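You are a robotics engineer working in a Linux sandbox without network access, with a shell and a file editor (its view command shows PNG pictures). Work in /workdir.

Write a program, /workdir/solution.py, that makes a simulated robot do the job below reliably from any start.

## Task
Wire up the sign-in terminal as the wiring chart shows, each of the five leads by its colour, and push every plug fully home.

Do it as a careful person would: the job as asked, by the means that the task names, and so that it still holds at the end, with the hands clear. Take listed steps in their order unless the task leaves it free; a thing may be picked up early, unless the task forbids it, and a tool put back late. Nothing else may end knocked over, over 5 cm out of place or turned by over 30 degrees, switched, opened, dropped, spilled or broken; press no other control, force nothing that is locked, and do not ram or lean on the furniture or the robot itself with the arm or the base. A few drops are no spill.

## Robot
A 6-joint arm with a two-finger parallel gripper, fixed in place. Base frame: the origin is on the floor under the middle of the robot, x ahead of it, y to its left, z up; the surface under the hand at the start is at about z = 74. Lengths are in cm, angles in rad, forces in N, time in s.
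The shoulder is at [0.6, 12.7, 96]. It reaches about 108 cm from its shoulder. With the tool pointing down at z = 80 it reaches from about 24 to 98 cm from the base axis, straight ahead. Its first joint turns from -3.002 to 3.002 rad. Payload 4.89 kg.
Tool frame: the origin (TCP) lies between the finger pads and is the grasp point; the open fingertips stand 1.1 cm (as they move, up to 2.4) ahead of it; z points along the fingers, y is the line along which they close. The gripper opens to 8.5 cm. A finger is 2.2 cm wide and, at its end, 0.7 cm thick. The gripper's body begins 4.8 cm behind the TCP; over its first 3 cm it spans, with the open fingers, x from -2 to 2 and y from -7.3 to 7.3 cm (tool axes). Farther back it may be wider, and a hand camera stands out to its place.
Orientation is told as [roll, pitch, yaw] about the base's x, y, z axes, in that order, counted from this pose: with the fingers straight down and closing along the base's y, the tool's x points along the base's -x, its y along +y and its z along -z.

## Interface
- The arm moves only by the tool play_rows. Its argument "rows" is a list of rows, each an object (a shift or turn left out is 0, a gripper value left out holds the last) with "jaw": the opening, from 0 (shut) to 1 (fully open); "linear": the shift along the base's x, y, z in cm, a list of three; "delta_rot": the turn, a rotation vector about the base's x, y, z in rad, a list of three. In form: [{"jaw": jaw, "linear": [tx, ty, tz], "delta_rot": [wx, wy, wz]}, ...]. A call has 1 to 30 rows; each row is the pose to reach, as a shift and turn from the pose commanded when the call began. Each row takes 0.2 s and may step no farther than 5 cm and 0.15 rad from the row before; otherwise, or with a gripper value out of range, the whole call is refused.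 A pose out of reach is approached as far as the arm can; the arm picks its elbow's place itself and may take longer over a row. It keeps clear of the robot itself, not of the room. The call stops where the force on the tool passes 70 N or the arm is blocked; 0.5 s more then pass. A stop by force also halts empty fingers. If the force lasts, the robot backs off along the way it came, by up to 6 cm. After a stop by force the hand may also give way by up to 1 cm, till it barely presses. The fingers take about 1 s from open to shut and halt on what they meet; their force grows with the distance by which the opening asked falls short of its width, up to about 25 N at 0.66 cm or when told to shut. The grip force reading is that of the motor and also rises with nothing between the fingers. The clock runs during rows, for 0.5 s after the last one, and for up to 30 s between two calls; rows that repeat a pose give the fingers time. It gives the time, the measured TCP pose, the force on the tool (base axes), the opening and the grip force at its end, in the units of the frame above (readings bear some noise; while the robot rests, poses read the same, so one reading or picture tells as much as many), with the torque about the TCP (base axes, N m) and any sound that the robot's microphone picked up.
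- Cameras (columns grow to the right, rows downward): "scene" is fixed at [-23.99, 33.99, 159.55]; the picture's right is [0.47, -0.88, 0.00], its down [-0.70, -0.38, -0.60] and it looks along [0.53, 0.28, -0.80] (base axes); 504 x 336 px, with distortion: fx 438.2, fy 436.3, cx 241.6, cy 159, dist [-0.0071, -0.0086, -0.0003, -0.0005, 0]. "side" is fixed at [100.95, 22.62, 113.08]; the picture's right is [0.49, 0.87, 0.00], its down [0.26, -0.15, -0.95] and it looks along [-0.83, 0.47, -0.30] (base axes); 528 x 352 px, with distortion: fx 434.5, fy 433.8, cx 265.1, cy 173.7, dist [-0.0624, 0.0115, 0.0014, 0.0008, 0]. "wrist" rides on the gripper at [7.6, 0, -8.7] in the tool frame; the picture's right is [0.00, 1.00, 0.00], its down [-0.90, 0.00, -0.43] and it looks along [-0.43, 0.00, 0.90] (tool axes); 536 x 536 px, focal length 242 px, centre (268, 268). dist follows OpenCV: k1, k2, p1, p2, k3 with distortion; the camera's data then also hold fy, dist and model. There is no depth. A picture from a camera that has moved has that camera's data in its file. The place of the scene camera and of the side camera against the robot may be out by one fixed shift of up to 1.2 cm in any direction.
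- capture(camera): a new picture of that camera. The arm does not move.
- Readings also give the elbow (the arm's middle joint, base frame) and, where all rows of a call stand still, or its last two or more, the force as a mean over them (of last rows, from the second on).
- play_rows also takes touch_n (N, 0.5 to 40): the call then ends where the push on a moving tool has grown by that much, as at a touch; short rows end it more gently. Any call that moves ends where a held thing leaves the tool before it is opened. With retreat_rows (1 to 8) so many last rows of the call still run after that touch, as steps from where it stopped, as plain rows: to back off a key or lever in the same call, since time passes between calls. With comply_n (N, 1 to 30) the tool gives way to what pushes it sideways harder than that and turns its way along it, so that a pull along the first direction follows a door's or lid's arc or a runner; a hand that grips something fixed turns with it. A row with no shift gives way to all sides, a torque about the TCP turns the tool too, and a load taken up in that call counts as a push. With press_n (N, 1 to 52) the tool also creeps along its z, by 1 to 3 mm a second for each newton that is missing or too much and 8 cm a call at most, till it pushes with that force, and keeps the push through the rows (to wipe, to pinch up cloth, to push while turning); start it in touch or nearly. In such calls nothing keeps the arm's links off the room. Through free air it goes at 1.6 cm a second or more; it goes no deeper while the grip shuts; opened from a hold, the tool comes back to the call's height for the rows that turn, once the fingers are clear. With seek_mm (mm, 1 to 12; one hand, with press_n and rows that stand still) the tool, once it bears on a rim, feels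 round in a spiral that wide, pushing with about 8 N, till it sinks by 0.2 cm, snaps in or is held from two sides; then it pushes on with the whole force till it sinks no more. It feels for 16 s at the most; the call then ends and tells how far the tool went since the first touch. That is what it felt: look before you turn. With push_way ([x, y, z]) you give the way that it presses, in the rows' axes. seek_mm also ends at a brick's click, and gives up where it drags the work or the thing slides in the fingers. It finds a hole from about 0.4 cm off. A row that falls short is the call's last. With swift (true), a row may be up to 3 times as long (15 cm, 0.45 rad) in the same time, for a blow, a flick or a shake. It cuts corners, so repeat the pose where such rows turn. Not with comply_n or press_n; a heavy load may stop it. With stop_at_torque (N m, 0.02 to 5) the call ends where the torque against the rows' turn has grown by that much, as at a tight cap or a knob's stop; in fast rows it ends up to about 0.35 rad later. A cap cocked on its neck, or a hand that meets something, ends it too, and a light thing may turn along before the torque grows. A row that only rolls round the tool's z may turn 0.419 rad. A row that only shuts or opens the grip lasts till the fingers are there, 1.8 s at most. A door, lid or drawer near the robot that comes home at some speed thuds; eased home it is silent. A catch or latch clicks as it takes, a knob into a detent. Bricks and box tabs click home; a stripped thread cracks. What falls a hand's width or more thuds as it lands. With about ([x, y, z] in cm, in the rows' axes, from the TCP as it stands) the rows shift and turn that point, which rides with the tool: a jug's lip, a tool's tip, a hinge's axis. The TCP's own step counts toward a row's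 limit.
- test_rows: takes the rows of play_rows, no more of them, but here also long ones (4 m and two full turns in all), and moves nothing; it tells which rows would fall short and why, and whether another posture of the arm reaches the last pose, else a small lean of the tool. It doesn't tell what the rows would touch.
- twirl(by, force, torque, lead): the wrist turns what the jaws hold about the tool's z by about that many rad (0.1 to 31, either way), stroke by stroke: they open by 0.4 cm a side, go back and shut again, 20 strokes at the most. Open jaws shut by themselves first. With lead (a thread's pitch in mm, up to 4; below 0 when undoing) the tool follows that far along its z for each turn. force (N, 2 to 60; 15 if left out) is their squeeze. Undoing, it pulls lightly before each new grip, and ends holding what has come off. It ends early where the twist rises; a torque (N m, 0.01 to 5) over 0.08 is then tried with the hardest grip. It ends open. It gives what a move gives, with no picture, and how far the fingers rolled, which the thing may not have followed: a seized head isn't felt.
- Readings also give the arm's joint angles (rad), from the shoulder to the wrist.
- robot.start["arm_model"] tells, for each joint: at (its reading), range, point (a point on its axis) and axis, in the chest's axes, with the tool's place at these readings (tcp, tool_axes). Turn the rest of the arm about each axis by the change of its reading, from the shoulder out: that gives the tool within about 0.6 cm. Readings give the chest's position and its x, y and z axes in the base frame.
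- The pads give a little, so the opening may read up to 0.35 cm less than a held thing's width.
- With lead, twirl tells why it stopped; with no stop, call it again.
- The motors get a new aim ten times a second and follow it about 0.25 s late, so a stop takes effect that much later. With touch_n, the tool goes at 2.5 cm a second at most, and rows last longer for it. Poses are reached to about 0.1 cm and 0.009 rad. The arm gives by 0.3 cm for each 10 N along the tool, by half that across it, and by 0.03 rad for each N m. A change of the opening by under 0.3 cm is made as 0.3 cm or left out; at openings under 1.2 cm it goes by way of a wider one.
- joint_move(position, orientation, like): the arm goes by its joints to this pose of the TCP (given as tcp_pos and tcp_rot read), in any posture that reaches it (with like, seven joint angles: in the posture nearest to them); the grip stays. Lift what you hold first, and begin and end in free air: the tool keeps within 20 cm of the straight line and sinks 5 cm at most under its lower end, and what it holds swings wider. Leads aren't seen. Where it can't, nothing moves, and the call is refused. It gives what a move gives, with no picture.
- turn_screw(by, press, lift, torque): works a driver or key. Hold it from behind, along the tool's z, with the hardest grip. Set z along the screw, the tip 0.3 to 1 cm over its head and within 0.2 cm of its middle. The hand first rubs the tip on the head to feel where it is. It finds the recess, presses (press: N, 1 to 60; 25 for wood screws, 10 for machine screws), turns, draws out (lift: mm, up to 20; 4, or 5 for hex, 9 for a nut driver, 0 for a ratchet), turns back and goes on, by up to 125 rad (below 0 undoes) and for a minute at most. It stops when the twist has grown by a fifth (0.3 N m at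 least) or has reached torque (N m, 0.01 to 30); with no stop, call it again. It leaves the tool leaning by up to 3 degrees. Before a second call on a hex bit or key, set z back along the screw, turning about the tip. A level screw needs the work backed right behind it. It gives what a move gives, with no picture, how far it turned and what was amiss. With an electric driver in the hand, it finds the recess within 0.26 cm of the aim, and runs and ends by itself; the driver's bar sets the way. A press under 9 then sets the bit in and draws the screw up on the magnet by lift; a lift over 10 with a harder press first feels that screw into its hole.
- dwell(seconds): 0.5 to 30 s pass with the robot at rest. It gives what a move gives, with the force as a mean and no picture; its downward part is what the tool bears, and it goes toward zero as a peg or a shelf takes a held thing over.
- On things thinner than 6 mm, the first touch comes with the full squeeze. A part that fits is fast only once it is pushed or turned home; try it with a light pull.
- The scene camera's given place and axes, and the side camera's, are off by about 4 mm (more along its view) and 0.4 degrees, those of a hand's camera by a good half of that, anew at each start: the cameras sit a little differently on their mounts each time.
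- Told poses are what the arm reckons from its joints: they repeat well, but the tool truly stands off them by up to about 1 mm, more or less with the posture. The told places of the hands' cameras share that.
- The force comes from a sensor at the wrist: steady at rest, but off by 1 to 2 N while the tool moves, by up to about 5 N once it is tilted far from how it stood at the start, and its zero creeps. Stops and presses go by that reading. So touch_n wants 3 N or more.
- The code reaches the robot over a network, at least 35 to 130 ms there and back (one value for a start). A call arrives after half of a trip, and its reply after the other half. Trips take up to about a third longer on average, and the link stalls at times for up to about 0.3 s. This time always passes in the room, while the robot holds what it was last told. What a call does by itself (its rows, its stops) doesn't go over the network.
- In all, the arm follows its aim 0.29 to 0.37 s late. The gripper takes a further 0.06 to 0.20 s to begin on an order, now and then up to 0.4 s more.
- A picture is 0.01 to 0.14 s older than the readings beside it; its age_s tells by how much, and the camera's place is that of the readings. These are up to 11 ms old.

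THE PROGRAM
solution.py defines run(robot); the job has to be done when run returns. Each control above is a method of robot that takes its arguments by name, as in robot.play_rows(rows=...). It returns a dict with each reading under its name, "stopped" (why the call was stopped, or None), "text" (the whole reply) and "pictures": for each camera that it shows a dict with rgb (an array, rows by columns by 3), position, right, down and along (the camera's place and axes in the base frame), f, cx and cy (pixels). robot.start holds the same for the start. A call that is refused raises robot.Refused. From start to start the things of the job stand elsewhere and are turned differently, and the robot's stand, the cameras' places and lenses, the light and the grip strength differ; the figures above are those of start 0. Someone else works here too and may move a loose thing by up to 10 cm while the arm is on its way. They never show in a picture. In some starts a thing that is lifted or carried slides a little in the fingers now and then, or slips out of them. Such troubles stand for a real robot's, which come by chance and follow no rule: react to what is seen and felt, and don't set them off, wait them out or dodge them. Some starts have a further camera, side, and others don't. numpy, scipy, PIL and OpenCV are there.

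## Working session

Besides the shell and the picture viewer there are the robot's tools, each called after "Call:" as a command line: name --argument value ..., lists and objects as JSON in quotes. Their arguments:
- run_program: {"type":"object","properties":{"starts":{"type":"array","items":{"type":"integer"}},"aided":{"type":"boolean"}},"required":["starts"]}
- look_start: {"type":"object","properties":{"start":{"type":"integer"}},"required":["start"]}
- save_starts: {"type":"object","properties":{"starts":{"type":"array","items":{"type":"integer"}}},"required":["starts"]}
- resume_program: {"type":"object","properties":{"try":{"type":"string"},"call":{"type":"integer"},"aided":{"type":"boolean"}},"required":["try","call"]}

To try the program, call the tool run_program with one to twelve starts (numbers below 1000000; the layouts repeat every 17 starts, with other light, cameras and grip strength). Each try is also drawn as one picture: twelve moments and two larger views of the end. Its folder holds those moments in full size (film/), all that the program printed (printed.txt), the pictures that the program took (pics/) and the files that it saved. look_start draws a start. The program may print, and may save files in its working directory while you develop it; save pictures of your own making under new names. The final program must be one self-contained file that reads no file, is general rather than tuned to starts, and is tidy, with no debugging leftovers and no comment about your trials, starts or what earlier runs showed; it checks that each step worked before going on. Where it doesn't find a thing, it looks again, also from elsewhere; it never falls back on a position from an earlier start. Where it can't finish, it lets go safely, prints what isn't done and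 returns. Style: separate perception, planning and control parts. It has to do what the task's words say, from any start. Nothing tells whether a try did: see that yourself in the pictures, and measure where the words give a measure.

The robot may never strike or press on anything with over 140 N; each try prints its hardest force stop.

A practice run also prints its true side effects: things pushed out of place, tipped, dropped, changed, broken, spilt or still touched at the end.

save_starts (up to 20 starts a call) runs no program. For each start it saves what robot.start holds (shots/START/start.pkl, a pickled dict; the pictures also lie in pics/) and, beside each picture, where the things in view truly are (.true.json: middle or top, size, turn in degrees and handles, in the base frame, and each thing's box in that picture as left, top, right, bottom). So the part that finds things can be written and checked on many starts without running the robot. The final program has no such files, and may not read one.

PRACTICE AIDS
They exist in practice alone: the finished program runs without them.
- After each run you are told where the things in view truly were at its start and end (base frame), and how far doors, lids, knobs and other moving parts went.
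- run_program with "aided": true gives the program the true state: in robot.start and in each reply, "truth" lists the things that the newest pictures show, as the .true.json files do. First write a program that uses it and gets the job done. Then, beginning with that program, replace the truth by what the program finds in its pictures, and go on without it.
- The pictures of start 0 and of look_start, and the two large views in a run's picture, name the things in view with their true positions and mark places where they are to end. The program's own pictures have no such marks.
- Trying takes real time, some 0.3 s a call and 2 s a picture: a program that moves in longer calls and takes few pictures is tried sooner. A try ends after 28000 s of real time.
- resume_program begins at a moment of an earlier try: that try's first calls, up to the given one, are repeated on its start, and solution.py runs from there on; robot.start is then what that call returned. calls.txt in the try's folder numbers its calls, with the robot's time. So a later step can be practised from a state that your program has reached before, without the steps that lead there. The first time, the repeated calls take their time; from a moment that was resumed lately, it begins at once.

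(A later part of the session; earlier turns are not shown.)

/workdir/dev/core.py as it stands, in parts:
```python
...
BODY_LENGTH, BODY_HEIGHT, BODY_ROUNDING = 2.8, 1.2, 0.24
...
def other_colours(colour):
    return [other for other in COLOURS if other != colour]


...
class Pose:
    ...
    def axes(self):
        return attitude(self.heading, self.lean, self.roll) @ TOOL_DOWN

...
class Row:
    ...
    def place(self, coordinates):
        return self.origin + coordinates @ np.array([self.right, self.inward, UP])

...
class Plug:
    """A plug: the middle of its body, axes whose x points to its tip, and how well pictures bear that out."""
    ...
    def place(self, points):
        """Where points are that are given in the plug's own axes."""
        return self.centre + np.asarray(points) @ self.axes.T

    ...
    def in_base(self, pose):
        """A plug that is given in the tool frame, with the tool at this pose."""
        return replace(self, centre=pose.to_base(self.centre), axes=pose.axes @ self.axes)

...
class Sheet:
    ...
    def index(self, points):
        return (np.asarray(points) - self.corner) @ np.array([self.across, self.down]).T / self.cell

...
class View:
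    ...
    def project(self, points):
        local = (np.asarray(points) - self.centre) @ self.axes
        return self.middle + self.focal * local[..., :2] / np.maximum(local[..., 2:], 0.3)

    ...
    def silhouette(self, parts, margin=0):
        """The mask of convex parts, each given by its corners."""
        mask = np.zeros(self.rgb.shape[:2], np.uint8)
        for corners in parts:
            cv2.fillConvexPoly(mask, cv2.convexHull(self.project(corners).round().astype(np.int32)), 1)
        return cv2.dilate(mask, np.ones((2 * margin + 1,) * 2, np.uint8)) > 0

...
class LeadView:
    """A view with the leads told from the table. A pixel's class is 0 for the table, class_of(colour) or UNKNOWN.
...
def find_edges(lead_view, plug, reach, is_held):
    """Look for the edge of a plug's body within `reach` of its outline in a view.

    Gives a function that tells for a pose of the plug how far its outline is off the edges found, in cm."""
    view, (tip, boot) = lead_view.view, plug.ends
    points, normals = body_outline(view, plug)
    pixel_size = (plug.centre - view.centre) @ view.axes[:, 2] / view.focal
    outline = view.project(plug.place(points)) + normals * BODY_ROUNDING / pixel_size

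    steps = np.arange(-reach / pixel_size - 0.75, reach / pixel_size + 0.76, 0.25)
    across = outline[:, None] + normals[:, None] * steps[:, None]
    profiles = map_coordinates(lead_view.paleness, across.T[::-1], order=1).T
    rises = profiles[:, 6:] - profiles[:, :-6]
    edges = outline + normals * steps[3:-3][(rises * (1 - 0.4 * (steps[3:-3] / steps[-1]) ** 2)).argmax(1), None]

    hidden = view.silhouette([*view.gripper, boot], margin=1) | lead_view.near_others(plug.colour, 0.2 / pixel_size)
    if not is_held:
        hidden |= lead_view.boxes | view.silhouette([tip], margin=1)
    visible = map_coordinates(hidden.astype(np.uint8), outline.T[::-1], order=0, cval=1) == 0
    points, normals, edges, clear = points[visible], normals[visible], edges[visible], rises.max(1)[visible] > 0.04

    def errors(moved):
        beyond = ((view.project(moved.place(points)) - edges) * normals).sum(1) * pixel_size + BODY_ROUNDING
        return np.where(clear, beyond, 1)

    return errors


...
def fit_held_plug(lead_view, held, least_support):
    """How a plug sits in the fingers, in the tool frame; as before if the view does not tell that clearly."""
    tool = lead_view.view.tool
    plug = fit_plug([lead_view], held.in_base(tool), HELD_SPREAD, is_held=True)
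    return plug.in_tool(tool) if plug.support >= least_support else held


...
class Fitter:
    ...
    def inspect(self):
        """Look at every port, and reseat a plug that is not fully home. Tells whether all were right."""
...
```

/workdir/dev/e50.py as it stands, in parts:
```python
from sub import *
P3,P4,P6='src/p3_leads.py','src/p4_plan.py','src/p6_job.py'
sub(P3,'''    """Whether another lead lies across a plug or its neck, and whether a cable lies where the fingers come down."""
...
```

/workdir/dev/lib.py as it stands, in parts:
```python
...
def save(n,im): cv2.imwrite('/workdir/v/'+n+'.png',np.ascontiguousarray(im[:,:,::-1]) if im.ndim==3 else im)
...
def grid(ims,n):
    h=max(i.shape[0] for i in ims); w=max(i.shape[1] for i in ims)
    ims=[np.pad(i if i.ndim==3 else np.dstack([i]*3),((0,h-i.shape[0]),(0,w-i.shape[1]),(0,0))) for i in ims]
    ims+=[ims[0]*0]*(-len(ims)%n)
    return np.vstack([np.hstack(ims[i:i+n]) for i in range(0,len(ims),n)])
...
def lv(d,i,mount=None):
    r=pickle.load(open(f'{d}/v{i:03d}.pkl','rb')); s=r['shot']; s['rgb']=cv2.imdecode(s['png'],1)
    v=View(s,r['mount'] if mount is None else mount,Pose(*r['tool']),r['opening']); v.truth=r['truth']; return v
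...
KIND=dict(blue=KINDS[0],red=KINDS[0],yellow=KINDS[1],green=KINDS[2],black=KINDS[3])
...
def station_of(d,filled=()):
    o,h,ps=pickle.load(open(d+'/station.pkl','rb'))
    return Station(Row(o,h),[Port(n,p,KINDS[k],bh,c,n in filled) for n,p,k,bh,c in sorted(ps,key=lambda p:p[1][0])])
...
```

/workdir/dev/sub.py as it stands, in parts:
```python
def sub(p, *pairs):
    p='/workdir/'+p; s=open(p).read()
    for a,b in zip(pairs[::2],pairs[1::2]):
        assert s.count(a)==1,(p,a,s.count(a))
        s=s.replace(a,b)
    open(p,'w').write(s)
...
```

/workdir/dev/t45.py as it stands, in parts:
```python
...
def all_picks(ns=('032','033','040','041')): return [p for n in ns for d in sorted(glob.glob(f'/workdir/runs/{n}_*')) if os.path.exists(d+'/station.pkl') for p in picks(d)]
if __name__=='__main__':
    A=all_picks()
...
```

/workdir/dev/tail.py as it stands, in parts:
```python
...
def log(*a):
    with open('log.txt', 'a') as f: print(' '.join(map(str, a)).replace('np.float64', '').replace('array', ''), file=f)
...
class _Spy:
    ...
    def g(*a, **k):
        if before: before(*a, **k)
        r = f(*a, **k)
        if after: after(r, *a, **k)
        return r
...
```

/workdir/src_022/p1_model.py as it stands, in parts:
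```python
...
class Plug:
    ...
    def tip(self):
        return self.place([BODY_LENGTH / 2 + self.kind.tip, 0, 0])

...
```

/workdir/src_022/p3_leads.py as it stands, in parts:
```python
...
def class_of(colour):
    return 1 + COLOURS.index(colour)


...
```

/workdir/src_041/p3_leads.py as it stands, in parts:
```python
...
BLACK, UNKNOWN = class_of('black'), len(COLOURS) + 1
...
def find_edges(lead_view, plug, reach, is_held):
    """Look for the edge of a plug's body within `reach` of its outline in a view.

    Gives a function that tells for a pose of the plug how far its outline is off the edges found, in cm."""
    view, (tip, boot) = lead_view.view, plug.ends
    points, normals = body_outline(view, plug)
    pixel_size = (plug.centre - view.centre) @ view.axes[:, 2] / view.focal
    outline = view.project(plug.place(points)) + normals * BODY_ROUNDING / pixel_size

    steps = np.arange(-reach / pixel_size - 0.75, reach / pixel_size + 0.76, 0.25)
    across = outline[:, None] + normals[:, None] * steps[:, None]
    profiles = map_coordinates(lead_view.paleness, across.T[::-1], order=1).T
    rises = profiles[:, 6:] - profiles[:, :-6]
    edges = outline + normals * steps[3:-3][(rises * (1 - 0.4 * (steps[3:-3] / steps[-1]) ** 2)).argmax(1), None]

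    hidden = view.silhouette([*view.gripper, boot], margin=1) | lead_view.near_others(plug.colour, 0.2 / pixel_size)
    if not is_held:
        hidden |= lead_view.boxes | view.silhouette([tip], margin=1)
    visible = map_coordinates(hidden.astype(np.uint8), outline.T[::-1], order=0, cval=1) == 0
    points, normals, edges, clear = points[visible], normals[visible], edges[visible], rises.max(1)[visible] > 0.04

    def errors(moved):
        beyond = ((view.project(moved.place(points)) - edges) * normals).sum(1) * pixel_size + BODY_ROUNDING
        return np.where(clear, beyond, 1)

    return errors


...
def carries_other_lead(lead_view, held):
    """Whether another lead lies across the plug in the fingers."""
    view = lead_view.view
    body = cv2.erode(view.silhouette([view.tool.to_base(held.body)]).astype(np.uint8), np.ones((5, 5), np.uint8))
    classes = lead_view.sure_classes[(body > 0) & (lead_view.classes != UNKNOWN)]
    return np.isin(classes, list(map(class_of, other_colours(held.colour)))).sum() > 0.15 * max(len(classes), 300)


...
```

```bash
cd /workdir/dev && cat > t46.py <<'EOF'
from t45 import *
def guess_of(p):
    x,z,lean=p['pick']; l=np.radians(lean)
    ax=np.array([[-np.cos(l),0,np.sin(l)],[0,1,0],[-np.sin(l),0,-np.cos(l)]]).T
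    return Plug(p['colour'],KIND[p['colour']],np.array([x,0,z]),ax,on_side=p['side'])
def lean_of(h): return np.degrees(np.arctan2(h.axes[2,0],-h.axes[0,0]))
if __name__=='__main__':
    A=[p for p in all_picks() if len(p['held'])>1 and p['push'] and not p['side'] and p['push'][0][0]!='HOME']
    ims=[]
    for p in A:
        print(os.path.basename(p['d']),p['task'],p['colour'],p['pick'],p['held'],len(p['push']),p['push'][0],p['push'][-1])
        if abs(p['held'][1][3]-p['pick'][2])<4: continue
        V=lv(p['d'],p['held'][1][0]); g=guess_of(p); q=dict(p,pick=p['held'][1][1:4]); h=guess_of(q)
        c=V.project(g.in_base(V.tool).centre).round().astype(int); k=5; half=38
        im=cv2.resize(V.rgb[c[1]-half:c[1]+half,c[0]-half:c[0]+half],None,fx=k,fy=k,interpolation=cv2.INTER_CUBIC)
        im=(255*(im/255.)**.7).astype(np.uint8)
        for pl,col in ((g,(0,255,0)),(h,(255,0,255))):
            qq=(V.project(pl.in_base(V.tool).body)-c+half+.5)*k-.5
            cv2.polylines(im,[cv2.convexHull((qq*16).astype(np.int32))],True,col,1,cv2.LINE_AA,4)
        cv2.putText(im,os.path.basename(p['d'])[-3:]+':'+p['task'],(5,18),0,.6,(255,255,255),2); ims.append(im)
    save('o',grid(ims,4))
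EOF
python t46.py
```

```text
032_start120 93 yellow (-0.34, 2.3, 12.6) [(97, -0.37, 2.3, 12.0, 1.0), (98, -0.32, 2.3, 11.4, 1.0)] 2 ('JAMMED', 0.04, -0.03, -1.0) ('HOME', 0.04, -0.06, 3.0)
032_start123 85 blue (-0.38, 2.5, 18.9) [(89, -0.39, 2.49, 15.0, 0.97), (90, -0.41, 2.49, 13.9, 0.94)] 3 ('ON_RIM', 0.01, 0.17, -0.0) ('HOME', -0.03, 0.16, -0.0)
032_start123 124 red (-0.34, 2.6, 12.6) [(128, -0.37, 2.48, 5.4, 0.74), (129, -0.37, 2.5, 4.8, 0.75)] 4 ('ON_RIM', -0.04, -0.07, -1.0) ('HOME', 0.03, 0.24, 3.0)
033_start139 80 blue (-0.38, 2.54, 19.1) [(84, -0.43, 2.52, 14.2, 0.84), (85, -0.39, 2.53, 13.2, 0.9)] 4 ('ON_RIM', 0.0, -0.02, -0.0) ('HOME', -0.0, 0.26, 3.0)
033_start140 126 yellow (-0.4, 2.5, 18.5) [(130, -0.42, 2.26, 6.4, 0.87), (131, -0.41, 2.22, 3.8, 0.86)] 18 ('ON_RIM', 0.16, -0.05, 3.0) ('ON_RIM', 0.05, 0.68, -1.0)
033_start141 33 green (-0.32, 2.48, 18.9) [(37, -0.25, 2.49, 17.4, 1.0), (38, -0.31, 2.46, 14.8, 0.91)] 2 ('JAMMED', 0.02, 0.13, -0.0) ('HOME', 0.01, 0.08, 3.0)
033_start141 134 yellow (-0.33, 2.53, 19.2) [(138, -0.3, 2.27, 4.5, 1.0), (139, -0.28, 2.22, 0.9, 1.0)] 18 ('ON_RIM', 0.1, -0.05, -1.0) ('ON_RIM', 0.03, 0.62, -0.0)
033_start142 27 green (-0.4, 2.47, 19.0) [(31, -0.36, 2.47, 18.3, 1.0), (32, -0.27, 2.41, 14.7, 0.96)] 3 ('ON_RIM', 0.04, 0.09, -0.0) ('HOME', 0.02, 0.17, -1.0)
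033_start142 62 yellow (-0.3, 2.52, 19.3) [(66, -0.34, 2.52, 20.6, 1.0), (67, -0.4, 2.53, 20.6, 1.0)] 2 ('JAMMED', 0.05, 0.03, -1.0) ('HOME', 0.06, -0.05, 3.0)
033_start142 143 blue (-0.33, 2.49, 18.8) [(147, -0.27, 2.49, 17.2, 1.0), (148, -0.29, 2.5, 18.8, 1.0)] 3 ('ON_RIM', 0.05, -0.1, -0.0) ('HOME', 0.02, 0.18, -1.0)
033_start146 80 yellow (-0.38, 2.62, 12.4) [(84, -0.4, 2.61, 10.9, 0.96), (85, -0.38, 2.6, 10.3, 0.84)] 2 ('JAMMED', -0.04, -0.0, -1.0) ('HOME', -0.03, -0.03, 3.0)
040_start148 127 green (-0.39, 2.41, 19.4) [(131, -0.36, 2.44, 19.6, 1.0), (132, -0.23, 2.4, 14.2, 0.92)] 6 ('ON_RIM', 0.02, -0.0, -0.0) ('HOME', -0.04, 0.16, 6.0)
040_start148 143 red (-0.41, 2.46, 19.0) [(147, -0.34, 2.44, 14.3, 0.87), (148, -0.35, 2.44, 13.8, 0.86)] 3 ('ON_RIM', 0.0, -0.02, -1.0) ('HOME', -0.06, 0.22, -0.0)
040_start149 113 yellow (-0.35, 2.52, 18.8) [(117, -0.33, 2.3, 5.2, 0.96), (118, -0.28, 2.26, 1.5, 0.94)] 16 ('ON_RIM', 0.03, -0.05, -1.0) ('JAMMED', 0.0, 0.25, -7.0)
040_start154 103 yellow (-0.35, 2.64, 13.0) [(107, 0.04, 2.68, 15.1, 1.0), (108, 0.03, 2.68, 15.6, 1.0)] 2 ('JAMMED', 0.01, -0.13, -1.0) ('HOME', -0.0, -0.14, 3.0)
041_start160 45 black (-0.39, 2.44, 18.6) [(49, -0.39, 2.45, 18.4, 0.91), (50, -0.32, 2.45, 18.3, 0.86), (51, -0.33, 2.44, 18.0, 0.95)] 9 ('ON_RIM', 0.21, -0.04, -1.0) ('ON_RIM', -0.04, 0.19, -1.0)
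041_start160 65 red (-0.34, 2.64, 12.7) [(69, -0.33, 2.5, 3.9, 0.74), (70, -0.32, 2.52, 3.1, 0.72)] 12 ('ON_RIM', 0.03, -0.07, -0.0) ('HOME', -0.04, 0.42, 7.0)
041_start160 96 blue (-0.34, 2.67, 12.4) [(100, -0.35, 2.54, 4.6, 0.81), (101, -0.29, 2.54, 2.7, 0.75)] 12 ('ON_RIM', 0.08, -0.04, -1.0) ('HOME', 0.0, 0.41, 7.0)
041_start160 112 yellow (-0.34, 2.57, 19.0) [(116, -0.39, 2.58, 20.0, 1.0), (117, -0.33, 2.58, 20.1, 1.0)] 6 ('JAMMED', 0.02, -0.03, -1.0) ('HOME', 0.06, -0.05, -1.0)
041_start163 93 yellow (-0.31, 2.52, 18.8) [(97, -0.43, 2.47, 16.4, 1.0), (98, -0.46, 2.47, 17.0, 1.0)] 6 ('JAMMED', 0.03, -0.18, -1.0) ('HOME', 0.03, -0.11, -1.0)
041_start166 40 blue (-0.4, 2.54, 12.6) [(44, -0.33, 2.44, 5.9, 0.72), (45, -0.34, 2.42, 4.4, 0.75)] 18 ('ON_RIM', 0.01, -0.03, -1.0) ('FAILED', -0.01, 0.57, -0.0)
041_start167 51 blue (-0.33, 2.62, 12.5) [(55, -0.09, 2.46, 2.1, 0.75), (56, 0.01, 2.46, -3.6, 0.93)] 3 ('JAMMED', 0.02, 0.01, 0.0) ('JAMMED', 0.06, -0.06, 6.0)
041_start167 119 yellow (-0.34, 2.46, 18.9) [(123, -0.34, 2.22, 6.0, 0.78), (124, -0.19, 2.1, 1.0, 0.78)] 9 ('ON_RIM', 0.09, -0.12, 2.0) ('ON_RIM', 0.01, 0.55, 3.0)
041_start167 128 yellow (-0.29, 2.53, 18.9) [(132, -0.44, 2.38, 10.4, 0.74), (133, -0.36, 2.35, 9.1, 0.71)] 18 ('ON_RIM', 0.13, -0.02, -1.0) ('FAILED', 0.1, 0.7, -1.0)
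041_start167 178 red (-0.37, 2.52, 12.6) [(182, -0.33, 2.4, 4.8, 0.72), (183, -0.32, 2.39, 2.7, 0.74)] 14 ('ON_RIM', 0.06, -0.0, -1.0) ('JAMMED', 0.05, 0.06, -8.0)
041_start167 200 red (-0.4, 2.35, 12.5) [(204, -0.37, 2.25, 5.4, 0.75), (205, -0.34, 2.23, 4.2, 0.83)] 10 ('ON_RIM', -0.04, -0.03, -1.0) ('HOME', 0.03, 0.48, 3.0)
041_start167 213 yellow (-0.4, 2.46, 18.8) [(217, -0.3, 2.18, 4.9, 0.91), (218, -0.29, 2.17, 1.7, 1.0)] 20 ('ON_RIM', -0.0, -0.08, -1.0) ('JAMMED', -0.26, 0.1, -7.0)
041_start168 138 yellow (-0.35, 2.47, 19.0) [(142, -0.33, 2.33, 10.2, 0.91), (143, -0.3, 2.33, 8.2, 0.79)] 18 ('ON_RIM', 0.01, -0.03, -1.0) ('ON_RIM', 0.08, 0.49, -1.0)
041_start169 99 yellow (-0.27, 2.66, 19.3) [(103, -0.44, 2.6, 16.2, 1.0), (104, -0.43, 2.62, 16.9, 1.0)] 2 ('JAMMED', -0.01, -0.05, -1.0) ('HOME', 0.02, -0.11, 3.0)
```

View /workdir/v/o.png

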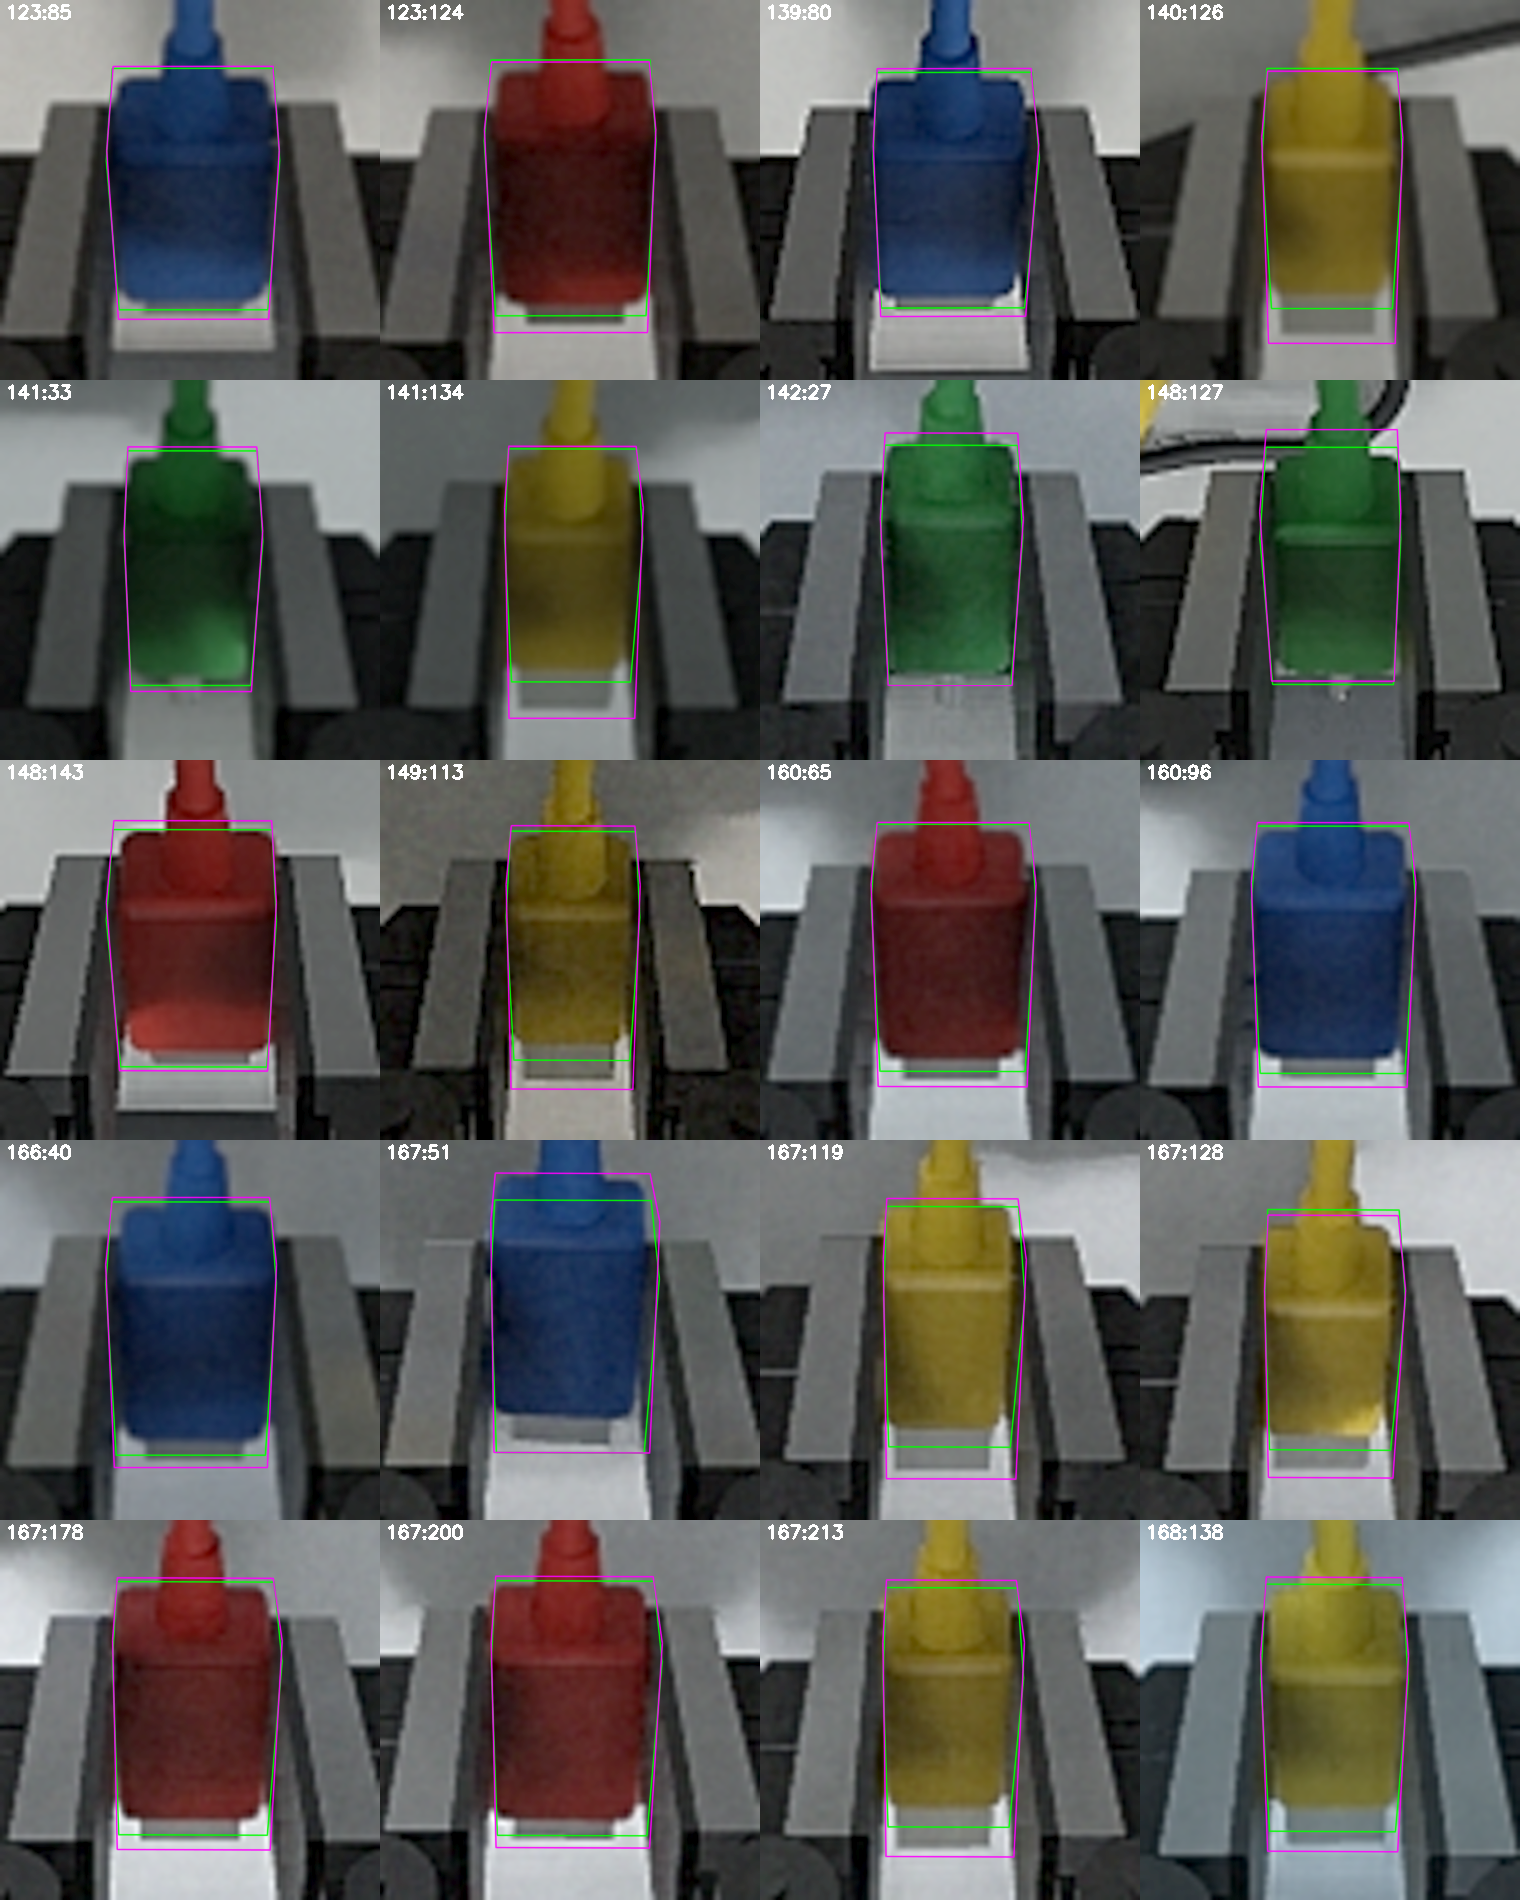

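```bash
cd /workdir/dev && cat > t47.py <<'EOF'
from t46 import *
from multiprocessing import Pool
import inspect
SRC=inspect.getsource(core.find_edges)
def variant(name):
    s=SRC
    key="    rises = profiles[:, 6:] - profiles[:, :-6]\n"
    if name=='old': pass
    elif name[0]=='w':
        c=float(name[1:]); s=s.replace("(rises * (1 - 0.4","(rises / (%f + is_held * profiles[:, :-6].clip(0)) * (1 - 0.4"%c)
    elif name[0]=='m':  # relative to the palest value on the way out from the body, well inside the edge
        c=float(name[1:]); s=s.replace(key,key+"    inner = np.maximum.accumulate(np.pad(profiles, ((0, 0), (4, 0)), mode='edge')[:, :-10] - profiles.min(1, keepdims=True), axis=1) if False else np.pad(profiles, ((0, 0), (4, 0)), mode='edge')[:, :-10] - profiles.min(1, keepdims=True)\n")
        s=s.replace("(rises * (1 - 0.4","(rises / (%f + is_held * inner) * (1 - 0.4"%c)
    elif name[0]=='c':
        c=float(name[1:]); s=s.replace(key,"    if is_held and plug.colour != 'black':\n        on_tip = map_coordinates(view.silhouette([tip], margin=1).astype(np.uint8), outline.T[::-1], order=0) > 0\n        profiles[on_tip] = np.minimum(profiles[on_tip], %f)\n"%c+key)
    exec(s,core.__dict__)
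NAMES=['old','w0.5','w0.2','m0.2','c0.35']
def work(p):
    cv2.setNumThreads(1)
    st=station_of(p['d']); L=[LeadView(lv(p['d'],h[0]),st) for h in p['held'][:2]]; out={}
    for n in NAMES:
        variant(n); h=guess_of(p)
        for l in L: h=core.fit_held_plug(l,h,.7)
        g=guess_of(p); tip=lambda h:h.place([BODY_LENGTH/2+h.kind.tip,0,0])
        out[n]=(lean_of(h)-p['pick'][2],h.support,(tip(h)-tip(g))@g.axes[:,2],(tip(h)-tip(g))@g.axes[:,0])
    return out
if __name__=='__main__':
    A=[p for p in all_picks() if len(p['held'])>1 and p['push'] and not p['side']]
    bad=[p for p in A if p['push'][0][0]!='HOME']; good=[p for p in A if p['push'][0][0]=='HOME'][::3]
    R=Pool(3).map(work,bad+good,4)
    for p,r in zip(bad,R): print(os.path.basename(p['d'])[-3:],p['task'],p['colour'],'|'.join(' %5.1f %.2f %5.2f '%r[n][:3] for n in NAMES),p['push'][-1])
    for cs in (('red','blue'),('yellow',),('green',),('black',)):
        for n in NAMES:
            X=np.array([r[n] for p,r in zip(good,R[len(bad):]) if p['colour'] in cs])
            print(cs,n,len(X),'lean',np.percentile(X[:,0],[0,10,50,90,100]).round(1),'tip z',np.percentile(X[:,2],[0,10,50,90,100]).round(2),'x',np.percentile(X[:,3],[10,50,90]).round(2),'sup',np.percentile(X[:,1],[10,50]).round(2))
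EOF
time python t47.py
```

```text
120 93 yellow   -1.1 1.00  0.05 |   0.2 0.96 -0.04 |   0.6 0.96 -0.06 |   0.8 1.00 -0.07 |  -0.7 1.00 -0.00  ('HOME', 0.04, -0.06, 3.0)
123 85 blue   -5.0 0.94  0.22 |  -0.0 1.00 -0.04 |   0.6 1.00 -0.10 |   0.1 1.00 -0.04 |  -0.6 1.00 -0.00  ('HOME', -0.03, 0.16, -0.0)
123 124 red   -7.8 0.76  0.42 |   1.5 1.00 -0.14 |   1.7 1.00 -0.15 |   1.7 1.00 -0.14 |   0.9 1.00 -0.09  ('HOME', 0.03, 0.24, 3.0)
139 80 blue   -5.8 0.87  0.25 |   0.1 1.00 -0.06 |   0.4 1.00 -0.07 |  -0.1 1.00 -0.04 |   0.1 0.97 -0.06  ('HOME', -0.0, 0.26, 3.0)
140 126 yellow  -14.8 0.86  0.95 |   4.0 1.00 -0.26 |   4.4 1.00 -0.29 |   5.2 1.00 -0.30 |   3.1 1.00 -0.21  ('ON_RIM', 0.05, 0.68, -1.0)
141 33 green   -3.9 0.91  0.20 |  -3.1 1.00  0.16 |  -0.5 0.92  0.02 |  -1.5 0.80  0.08 |  -2.4 0.95  0.12  ('HOME', 0.01, 0.08, 3.0)
141 134 yellow  -18.1 0.85  1.09 |   1.4 1.00 -0.12 |   1.6 1.00 -0.14 |   2.3 1.00 -0.17 |   0.3 1.00 -0.06  ('ON_RIM', 0.03, 0.62, -0.0)
142 27 green   -4.3 0.96  0.22 |  -2.3 1.00  0.07 |  -1.5 1.00  0.04 |  -2.8 0.96  0.11 |  -2.9 0.96  0.14  ('HOME', 0.02, 0.17, -1.0)
142 62 yellow    1.2 1.00 -0.03 |   2.2 1.00 -0.09 |   2.7 1.00 -0.12 |   2.8 1.00 -0.12 |   1.4 1.00 -0.06  ('HOME', 0.06, -0.05, 3.0)
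142 143 blue    0.1 1.00 -0.02 |   0.7 1.00 -0.08 |   1.1 1.00 -0.10 |   0.6 1.00 -0.06 |   1.1 1.00 -0.06  ('HOME', 0.02, 0.18, -1.0)
146 80 yellow   -2.1 0.87  0.12 |  -0.1 0.90  0.01 |   0.8 0.93 -0.03 |  -0.8 1.00  0.03 |  -0.7 0.78  0.03  ('HOME', -0.03, -0.03, 3.0)
148 127 green    0.2 0.85 -0.04 |   0.8 0.85 -0.09 |   1.7 0.85 -0.14 |   0.6 0.88 -0.07 |  -4.5 0.86  0.18  ('HOME', -0.04, 0.16, 6.0)
148 143 red   -5.3 0.83  0.22 |  -0.1 1.00 -0.07 |   0.3 0.97 -0.09 |  -0.3 1.00 -0.06 |  -0.3 1.00 -0.06  ('HOME', -0.06, 0.22, -0.0)
149 113 yellow  -17.3 0.94  1.03 |   2.0 1.00 -0.15 |   2.2 1.00 -0.16 |   2.5 1.00 -0.18 |   2.3 1.00 -0.18  ('JAMMED', 0.0, 0.25, -7.0)
154 103 yellow    2.6 1.00 -0.24 |   3.5 1.00 -0.39 |   4.0 1.00 -0.46 |   3.2 1.00 -0.37 |   4.1 1.00 -0.32  ('HOME', -0.0, -0.14, 3.0)
160 45 black   -0.3 0.86 -0.03 |   0.8 0.86 -0.08 |   1.2 0.91 -0.10 |   0.1 0.86 -0.05 |  -0.3 0.86 -0.03  ('ON_RIM', -0.04, 0.19, -1.0)
160 65 red   -9.7 0.72  0.51 |   1.3 1.00 -0.09 |   2.4 1.00 -0.15 |   1.3 1.00 -0.07 |   1.2 1.00 -0.11  ('HOME', -0.04, 0.42, 7.0)
160 96 blue   -9.6 0.75  0.50 |   1.3 1.00 -0.15 |   1.4 1.00 -0.18 |   1.1 1.00 -0.12 |   1.3 1.00 -0.13  ('HOME', 0.0, 0.41, 7.0)
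160 112 yellow    1.0 1.00 -0.06 |   2.1 0.92 -0.12 |   2.6 0.92 -0.16 |   2.0 0.96 -0.13 |   1.0 1.00 -0.07  ('HOME', 0.06, -0.05, -1.0)
163 93 yellow   -1.7 1.00  0.17 |  -0.6 1.00  0.11 |  -0.5 1.00  0.10 |  -0.2 1.00  0.08 |  -1.9 1.00  0.16  ('HOME', 0.03, -0.11, -1.0)
166 40 blue   -8.1 0.75  0.43 |   1.8 0.98 -0.12 |   2.1 0.98 -0.16 |   1.4 0.98 -0.10 |   0.6 0.89 -0.07  ('FAILED', -0.01, 0.57, -0.0)
167 51 blue  -16.2 0.93  0.72 |  -1.2 1.00 -0.17 |  -0.8 1.00 -0.25 |  -1.5 1.00 -0.21 |  -1.6 0.98 -0.19  ('JAMMED', 0.06, -0.06, 6.0)
167 119 yellow  -18.1 0.81  1.10 |   1.1 1.00 -0.15 |   1.8 1.00 -0.19 |   1.3 1.00 -0.15 |   0.6 0.92 -0.12  ('ON_RIM', 0.01, 0.55, 3.0)
167 128 yellow   -9.7 0.73  0.65 |   6.2 1.00 -0.35 |   8.4 0.90 -0.44 |   5.1 0.84 -0.32 |   5.5 1.00 -0.34  ('FAILED', 0.1, 0.7, -1.0)
167 178 red  -10.0 0.73  0.50 |   1.6 1.00 -0.13 |   2.2 1.00 -0.19 |   1.2 1.00 -0.12 |   1.2 1.00 -0.13  ('JAMMED', 0.05, 0.06, -8.0)
167 200 red   -8.3 0.76  0.44 |   1.1 1.00 -0.09 |   2.0 0.97 -0.16 |   1.0 1.00 -0.10 |   1.0 0.89 -0.12  ('HOME', 0.03, 0.48, 3.0)
167 213 yellow  -17.1 1.00  1.03 |   2.4 1.00 -0.22 |   2.8 1.00 -0.24 |   2.7 1.00 -0.22 |   1.6 1.00 -0.18  ('JAMMED', -0.26, 0.1, -7.0)
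168 138 yellow  -10.8 0.79  0.63 |   4.7 1.00 -0.32 |   5.0 1.00 -0.35 |   4.6 1.00 -0.31 |   4.1 1.00 -0.30  ('ON_RIM', 0.08, 0.49, -1.0)
169 99 yellow   -2.4 1.00  0.20 |  -1.0 1.00  0.13 |  -1.0 1.00  0.12 |  -0.3 1.00  0.09 |  -2.4 1.00  0.19  ('HOME', 0.02, -0.11, 3.0)
('red', 'blue') old 63 lean [-3.9 -1.   0.2  1.7  2.9] tip z [-0.23 -0.14 -0.06  0.01  0.12] x [-0.05  0.03  0.1 ] sup [0.97 1.  ]
('red', 'blue') w0.5 63 lean [-3.4  0.2  1.7  3.5  4.7] tip z [-0.33 -0.22 -0.13 -0.07  0.08] x [-0.02  0.06  0.12] sup [0.96 1.  ]
('red', 'blue') w0.2 63 lean [-2.5  0.5  2.5  4.   5.8] tip z [-0.36 -0.28 -0.16 -0.09  0.04] x [-0.01  0.07  0.14] sup [0.97 1.  ]
('red', 'blue') m0.2 63 lean [-3.2 -0.1  1.5  3.3  4.4] tip z [-0.37 -0.22 -0.12 -0.03  0.08] x [-0.03  0.06  0.12] sup [0.97 1.  ]
('red', 'blue') c0.35 63 lean [-2.5 -0.   1.3  2.8  3.7] tip z [-0.28 -0.15 -0.1  -0.03  0.06] x [-0.07  0.    0.09] sup [0.97 1.  ]
('yellow',) old 24 lean [-2.6 -0.2  1.   2.8  4.8] tip z [-0.25 -0.17 -0.08  0.02  0.15] x [-0.06  0.01  0.11] sup [0.97 1.  ]
('yellow',) w0.5 24 lean [-0.9  1.   2.5  4.4  7.5] tip z [-0.39 -0.27 -0.18 -0.04  0.06] x [-0.02  0.04  0.14] sup [0.94 1.  ]
('yellow',) w0.2 24 lean [-0.6  1.2  3.1  4.9  8.5] tip z [-0.43 -0.29 -0.2  -0.05  0.04] x [0.   0.06 0.15] sup [0.89 1.  ]
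('yellow',) m0.2 24 lean [-1.2  0.3  2.7  4.2  7.7] tip z [-0.4  -0.26 -0.18 -0.    0.07] x [-0.01  0.05  0.13] sup [0.86 1.  ]
('yellow',) c0.35 24 lean [-1.7 -0.1  1.5  3.7  5.1] tip z [-0.28 -0.24 -0.1   0.01  0.08] x [-0.04  0.02  0.11] sup [0.96 1.  ]
('green',) old 33 lean [-6.3 -1.7 -0.1  1.5  2. ] tip z [-0.17 -0.12 -0.    0.09  0.41] x [-0.07 -0.    0.07] sup [0.95 1.  ]
('green',) w0.5 33 lean [-5.1 -0.5  1.3  2.8  3.7] tip z [-0.23 -0.18 -0.08  0.02  0.34] x [-0.05  0.02  0.1 ] sup [0.9 1. ]
('green',) w0.2 33 lean [-3.6  0.6  1.9  3.6  4.8] tip z [-0.3  -0.25 -0.12 -0.05  0.25] x [-0.04  0.04  0.12] sup [0.86 1.  ]
('green',) m0.2 33 lean [-5.7 -0.9  0.9  2.4  3.1] tip z [-0.22 -0.17 -0.06  0.04  0.38] x [-0.05  0.02  0.09] sup [0.91 1.  ]
('green',) c0.35 33 lean [-5.1 -0.7  1.   2.2  3. ] tip z [-0.17 -0.13 -0.05  0.04  0.35] x [-0.08 -0.02  0.05] sup [0.93 1.  ]
('black',) old 28 lean [-1.9 -1.1  0.1  1.5  1.6] tip z [-0.11 -0.07 -0.01  0.05  0.07] x [-0.04 -0.    0.08] sup [0.8 1. ]
('black',) w0.5 28 lean [-0.8 -0.1  1.4  2.7  3. ] tip z [-0.15 -0.14 -0.07 -0.01  0.02] x [-0.03  0.02  0.11] sup [0.79 1.  ]
('black',) w0.2 28 lean [-0.4  0.2  1.8  3.   3.8] tip z [-0.2  -0.16 -0.1  -0.03  0.01] x [-0.01  0.04  0.11] sup [0.82 1.  ]
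('black',) m0.2 28 lean [-2.  -0.5  0.8  2.   2.7] tip z [-0.15 -0.11 -0.02  0.02  0.04] x [-0.03  0.01  0.11] sup [0.82 1.  ]
('black',) c0.35 28 lean [-1.9 -1.1  0.1  1.5  1.6] tip z [-0.11 -0.07 -0.01  0.05  0.07] x [-0.04 -0.    0.08] sup [0.8 1. ]
real	1m5.387s
user	2m2.628s
sys	0m5.228s
```

```bash
cd /workdir/dev && python - <<'EOF'
s=open('t47.py').read()
s=s.replace("    exec(s,core.__dict__)",'''    elif name[0]=='t':
        c,w=map(float,name[1:].split('/')); i=s.index('    edges = outline'); j=s.index('\\n',i)
        s=s[:i]+"""    scores = rises * (1 - 0.4 * (steps[3:-3] / steps[-1]) ** 2)
    if is_held:
        first = steps[3:-3][(scores / (%f + profiles[:, :-6].clip(0))).argmax(1), None]
        scores *= np.abs(steps[3:-3] - first) < %f
    edges = outline + normals * steps[3:-3][scores.argmax(1), None]"""%(c,w)+s[j:]
    exec(s,core.__dict__)''')
s=s.replace("NAMES=['old','w0.5','w0.2','m0.2','c0.35']","NAMES=['old','t0.5/0.6','t0.2/0.8','t0.3/1.1','w1.0']")
open('t47.py','w').write(s)
EOF
time python t47.py
```

```text
120 93 yellow   -1.1 1.00  0.05 |  -1.0 1.00  0.04 |  -1.1 1.00  0.04 |  -1.1 1.00  0.05 |  -0.1 0.96 -0.02  ('HOME', 0.04, -0.06, 3.0)
123 85 blue   -5.0 0.94  0.22 |  -1.6 1.00  0.03 |  -1.8 1.00  0.04 |  -2.5 1.00  0.07 |  -0.1 1.00 -0.03  ('HOME', -0.03, 0.16, -0.0)
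123 124 red   -7.8 0.76  0.42 |   0.7 1.00 -0.07 |   0.7 1.00 -0.07 |   0.8 1.00 -0.08 |  -7.5 0.76  0.39  ('HOME', 0.03, 0.24, 3.0)
139 80 blue   -5.8 0.87  0.25 |  -0.9 1.00 -0.00 |  -0.9 1.00 -0.00 |  -0.9 1.00 -0.00 |  -0.2 1.00 -0.03  ('HOME', -0.0, 0.26, 3.0)
140 126 yellow  -14.8 0.86  0.95 |   3.1 1.00 -0.19 |   3.0 1.00 -0.18 |   2.9 1.00 -0.18 |   3.7 1.00 -0.23  ('ON_RIM', 0.05, 0.68, -1.0)
141 33 green   -3.9 0.91  0.20 |  -4.0 1.00  0.21 |  -3.3 0.95  0.17 |  -4.0 0.86  0.22 |  -3.6 1.00  0.19  ('HOME', 0.01, 0.08, 3.0)
141 134 yellow  -18.1 0.85  1.09 |   0.2 1.00 -0.05 |   0.2 1.00 -0.04 |   0.3 1.00 -0.04 |   1.2 1.00 -0.10  ('ON_RIM', 0.03, 0.62, -0.0)
142 27 green   -4.3 0.96  0.22 |  -3.6 0.96  0.17 |  -3.7 1.00  0.19 |  -4.1 1.00  0.21 |  -3.1 0.96  0.14  ('HOME', 0.02, 0.17, -1.0)
142 62 yellow    1.2 1.00 -0.03 |   1.3 1.00 -0.04 |   1.4 1.00 -0.05 |   1.2 1.00 -0.03 |   1.9 1.00 -0.08  ('HOME', 0.06, -0.05, 3.0)
142 143 blue    0.1 1.00 -0.02 |   0.0 1.00 -0.02 |   0.0 1.00 -0.02 |   0.1 1.00 -0.02 |   0.4 1.00 -0.06  ('HOME', 0.02, 0.18, -1.0)
146 80 yellow   -2.1 0.87  0.12 |  -2.0 0.90  0.12 |  -2.1 0.90  0.12 |  -2.2 0.90  0.12 |  -0.7 0.85  0.04  ('HOME', -0.03, -0.03, 3.0)
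148 127 green    0.2 0.85 -0.04 |  -0.1 0.91 -0.03 |  -0.2 0.88 -0.02 |  -0.1 0.91 -0.03 |  -0.4 0.81 -0.03  ('HOME', -0.04, 0.16, 6.0)
148 143 red   -5.3 0.83  0.22 |  -0.7 1.00 -0.03 |  -0.6 1.00 -0.04 |  -0.8 1.00 -0.02 |  -0.4 0.97 -0.05  ('HOME', -0.06, 0.22, -0.0)
149 113 yellow  -17.3 0.94  1.03 |   1.7 1.00 -0.13 |   1.7 1.00 -0.13 |   1.7 1.00 -0.13 |   1.9 1.00 -0.14  ('JAMMED', 0.0, 0.25, -7.0)
154 103 yellow    2.6 1.00 -0.24 |   2.5 1.00 -0.26 |   2.4 1.00 -0.25 |   2.7 1.00 -0.24 |   2.6 1.00 -0.33  ('HOME', -0.0, -0.14, 3.0)
160 45 black   -0.3 0.86 -0.03 |  -0.2 0.86 -0.03 |  -0.2 0.86 -0.03 |  -0.3 0.86 -0.02 |   0.6 0.86 -0.07  ('ON_RIM', -0.04, 0.19, -1.0)
160 65 red   -9.7 0.72  0.51 |   0.9 1.00 -0.03 |   0.9 1.00 -0.04 |   0.7 1.00 -0.03 |  -9.4 0.72  0.50  ('HOME', -0.04, 0.42, 7.0)
160 96 blue   -9.6 0.75  0.50 |   0.5 1.00 -0.07 |   0.6 1.00 -0.08 |   0.6 1.00 -0.08 |   0.8 1.00 -0.09  ('HOME', 0.0, 0.41, 7.0)
160 112 yellow    1.0 1.00 -0.06 |   1.2 1.00 -0.07 |   1.1 1.00 -0.07 |   1.1 1.00 -0.07 |   1.8 1.00 -0.10  ('HOME', 0.06, -0.05, -1.0)
163 93 yellow   -1.7 1.00  0.17 |  -1.5 1.00  0.15 |  -1.8 1.00  0.17 |  -1.8 1.00  0.18 |  -1.1 1.00  0.13  ('HOME', 0.03, -0.11, -1.0)
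166 40 blue   -8.1 0.75  0.43 |   0.5 0.92 -0.06 |   0.5 0.96 -0.05 |   0.3 0.96 -0.05 |   1.3 0.92 -0.09  ('FAILED', -0.01, 0.57, -0.0)
167 51 blue  -16.2 0.93  0.72 |  -2.0 1.00 -0.12 |  -1.9 1.00 -0.18 |  -1.9 1.00 -0.18 |  -1.3 1.00 -0.16  ('JAMMED', 0.06, -0.06, 6.0)
167 119 yellow  -18.1 0.81  1.10 |  -0.4 1.00 -0.06 |  -0.4 1.00 -0.06 |  -0.3 1.00 -0.05 |  -1.4 1.00  0.01  ('ON_RIM', 0.01, 0.55, 3.0)
167 128 yellow   -9.7 0.73  0.65 |   4.8 1.00 -0.28 |   4.8 1.00 -0.28 |   4.7 1.00 -0.27 |   4.7 1.00 -0.24  ('FAILED', 0.1, 0.7, -1.0)
167 178 red  -10.0 0.73  0.50 |   0.2 1.00 -0.07 |   0.3 1.00 -0.08 |   0.1 1.00 -0.06 |   1.3 1.00 -0.10  ('JAMMED', 0.05, 0.06, -8.0)
167 200 red   -8.3 0.76  0.44 |   0.4 1.00 -0.04 |   0.5 1.00 -0.07 |   0.3 1.00 -0.03 |  -7.8 0.80  0.40  ('HOME', 0.03, 0.48, 3.0)
167 213 yellow  -17.1 1.00  1.03 |   1.1 1.00 -0.13 |   1.2 1.00 -0.13 |   1.2 1.00 -0.13 | -16.4 0.90  1.02  ('JAMMED', -0.26, 0.1, -7.0)
168 138 yellow  -10.8 0.79  0.63 |   3.6 1.00 -0.25 |   3.4 1.00 -0.24 |   3.6 1.00 -0.25 |   4.4 1.00 -0.30  ('ON_RIM', 0.08, 0.49, -1.0)
169 99 yellow   -2.4 1.00  0.20 |  -2.2 1.00  0.19 |  -2.7 1.00  0.21 |  -2.4 1.00  0.20 |  -1.9 1.00  0.16  ('HOME', 0.02, -0.11, 3.0)
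('red', 'blue') old 63 lean [-3.9 -1.   0.2  1.7  2.9] tip z [-0.23 -0.14 -0.06  0.01  0.12] x [-0.05  0.03  0.1 ] sup [0.97 1.  ]
('red', 'blue') t0.5/0.6 63 lean [-3.9 -1.1  0.4  1.8  3. ] tip z [-0.24 -0.15 -0.07  0.    0.12] x [-0.05  0.03  0.11] sup [0.97 1.  ]
('red', 'blue') t0.2/0.8 63 lean [-3.6 -0.9  0.4  1.9  3.4] tip z [-0.24 -0.14 -0.07  0.    0.11] x [-0.06  0.03  0.1 ] sup [0.97 1.  ]
('red', 'blue') t0.3/1.1 63 lean [-4.1 -1.   0.3  1.6  2.9] tip z [-0.23 -0.14 -0.06  0.    0.13] x [-0.06  0.03  0.1 ] sup [0.98 1.  ]
('red', 'blue') w1.0 63 lean [-3.6 -0.4  1.3  2.8  3.9] tip z [-0.3  -0.19 -0.11 -0.03  0.09] x [-0.03  0.05  0.11] sup [0.97 1.  ]
('yellow',) old 24 lean [-2.6 -0.2  1.   2.8  4.8] tip z [-0.25 -0.17 -0.08  0.02  0.15] x [-0.06  0.01  0.11] sup [0.97 1.  ]
('yellow',) t0.5/0.6 24 lean [-2.6 -0.1  1.1  2.9  5.6] tip z [-0.28 -0.18 -0.1   0.03  0.15] x [-0.02  0.02  0.12] sup [0.98 1.  ]
('yellow',) t0.2/0.8 24 lean [-2.7 -0.2  1.2  2.6  5.3] tip z [-0.28 -0.18 -0.09  0.03  0.15] x [-0.03  0.02  0.11] sup [0.91 1.  ]
('yellow',) t0.3/1.1 24 lean [-2.6 -0.1  1.1  2.9  5.1] tip z [-0.26 -0.18 -0.08  0.02  0.15] x [-0.04  0.02  0.1 ] sup [0.94 1.  ]
('yellow',) w1.0 24 lean [-1.4  0.5  2.2  3.7  6.9] tip z [-0.37 -0.24 -0.14 -0.02  0.08] x [-0.02  0.03  0.13] sup [0.92 1.  ]
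('green',) old 33 lean [-6.3 -1.7 -0.1  1.5  2. ] tip z [-0.17 -0.12 -0.    0.09  0.41] x [-0.07 -0.    0.07] sup [0.95 1.  ]
('green',) t0.5/0.6 33 lean [-6.3 -1.6 -0.   1.6  2.1] tip z [-0.18 -0.12 -0.01  0.09  0.41] x [-0.07 -0.    0.08] sup [0.93 1.  ]
('green',) t0.2/0.8 33 lean [-6.3 -1.9 -0.   1.6  2.6] tip z [-0.17 -0.13 -0.01  0.1   0.42] x [-0.06  0.    0.08] sup [0.9 1. ]
('green',) t0.3/1.1 33 lean [-6.3 -1.9 -0.1  1.6  2.1] tip z [-0.17 -0.12 -0.    0.1   0.41] x [-0.07  0.    0.07] sup [0.91 1.  ]
('green',) w1.0 33 lean [-5.7 -0.8  0.8  2.5  2.8] tip z [-0.21 -0.16 -0.05  0.03  0.38] x [-0.05  0.01  0.09] sup [0.86 1.  ]
('black',) old 28 lean [-1.9 -1.1  0.1  1.5  1.6] tip z [-0.11 -0.07 -0.01  0.05  0.07] x [-0.04 -0.    0.08] sup [0.8 1. ]
('black',) t0.5/0.6 28 lean [-2.  -1.1  0.2  1.5  1.9] tip z [-0.11 -0.07 -0.01  0.05  0.06] x [-0.03 -0.    0.09] sup [0.81 1.  ]
('black',) t0.2/0.8 28 lean [-2.1 -1.1  0.2  1.5  1.9] tip z [-0.11 -0.08 -0.01  0.05  0.06] x [-0.04 -0.    0.09] sup [0.81 1.  ]
('black',) t0.3/1.1 28 lean [-2.1 -1.1  0.2  1.4  1.6] tip z [-0.11 -0.07 -0.01  0.05  0.07] x [-0.03 -0.    0.08] sup [0.8 1. ]
('black',) w1.0 28 lean [-1.5 -0.5  1.   2.2  2.8] tip z [-0.15 -0.12 -0.04  0.01  0.03] x [-0.04  0.02  0.1 ] sup [0.81 1.  ]
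real	1m4.902s
user	2m2.700s
sys	0m5.133s
```

```bash
cd /workdir/dev && python - <<'EOF'
from sub import *
P3='src/p3_leads.py'
sub(P3,'''    edges = outline + normals * steps[3:-3][(rises * (1 - 0.4 * (steps[3:-3] / steps[-1]) ** 2)).argmax(1), None]
''','''    offsets = steps[3:-3]
    scores = rises * (1 - 0.4 * (offsets / steps[-1]) ** 2)
    if is_held:  # the rise out of the body counts, not the one from the grey tip to the table just beyond it
        out_of_body = offsets[(scores / (0.25 + profiles[:, :-6].clip(0))).argmax(1), None]
        scores *= np.abs(offsets - out_of_body) < 0.7
    edges = outline + normals * offsets[scores.argmax(1), None]
''','''    """Whether another lead lies across the plug in the fingers."""
''','''    """Whether another lead lies across the plug in the fingers. Black does not count: it may be the hand's shadow."""
''','''    classes = lead_view.sure_classes[(body > 0) & (lead_view.classes != UNKNOWN)]
    return np.isin(classes, list(map(class_of, other_colours(held.colour)))).sum() > 0.15 * max(len(classes), 300)
''','''    classes = lead_view.classes[(body > 0) & (lead_view.classes != UNKNOWN)]
    return np.isin(classes, (0, BLACK, class_of(held.colour)), invert=True).sum() > 0.15 * max(len(classes), 300)
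''')
EOF
cat > t48.py <<'EOF'
from t46 import *
for n in ('026','027','028','029','030','031','032','033','040','041'):
  for d in sorted(glob.glob(f'/workdir/runs/{n}_*')):
    if not os.path.exists(d+'/log.txt'): continue
    for block in open(d+'/log.txt').read().split('TASK')[1:]:
        m=re.match(r' t\d+ v(\d+) (.*) connect (\w+) \[(.*?)\] h(\S+) .* s(\d\S+) .*\n  close \w+ \[(.*?)\] h(\S+) .*? s(\d\S+)',block)
        if m and abs((float(m.group(5))-float(m.group(8))+180)%360-180)>60:
            print(os.path.basename(d),m.groups(),re.findall(r'insert \w+|drawplan',block))
A=all_picks()
for p in A:
    if p['carries']:
        V=lv(p['d'],int(p['task'])+4); print(os.path.basename(p['d']),p['task'],p['colour'],carries_other_lead(LeadView(V,station_of(p['d'])),guess_of(p)),end='; ')
EOF
python t48.py
```

```text
041_start160 ('45', 'POWER', 'black', ' -1.7 -11.3   0.6', '-154', '1.00', ' -1.8 -11.3   0.6', '27', '0.96') ['insert False', 'insert False']
032_start129 84 green False; 040_start147 32 green False; 040_start152 51 blue False; 040_start153 89 green False; 040_start157 43 green False; 041_start160 30 green False; 041_start160 147 green False; 041_start160 157 green False; 041_start160 167 green False; 041_start160 177 green False; 041_start160 187 green False; 041_start166 30 green False; 041_start166 104 green False; 041_start166 140 green False; 041_start167 29 green False; 041_start167 75 green False; 041_start167 137 green False; 041_start170 90 green False; 
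```

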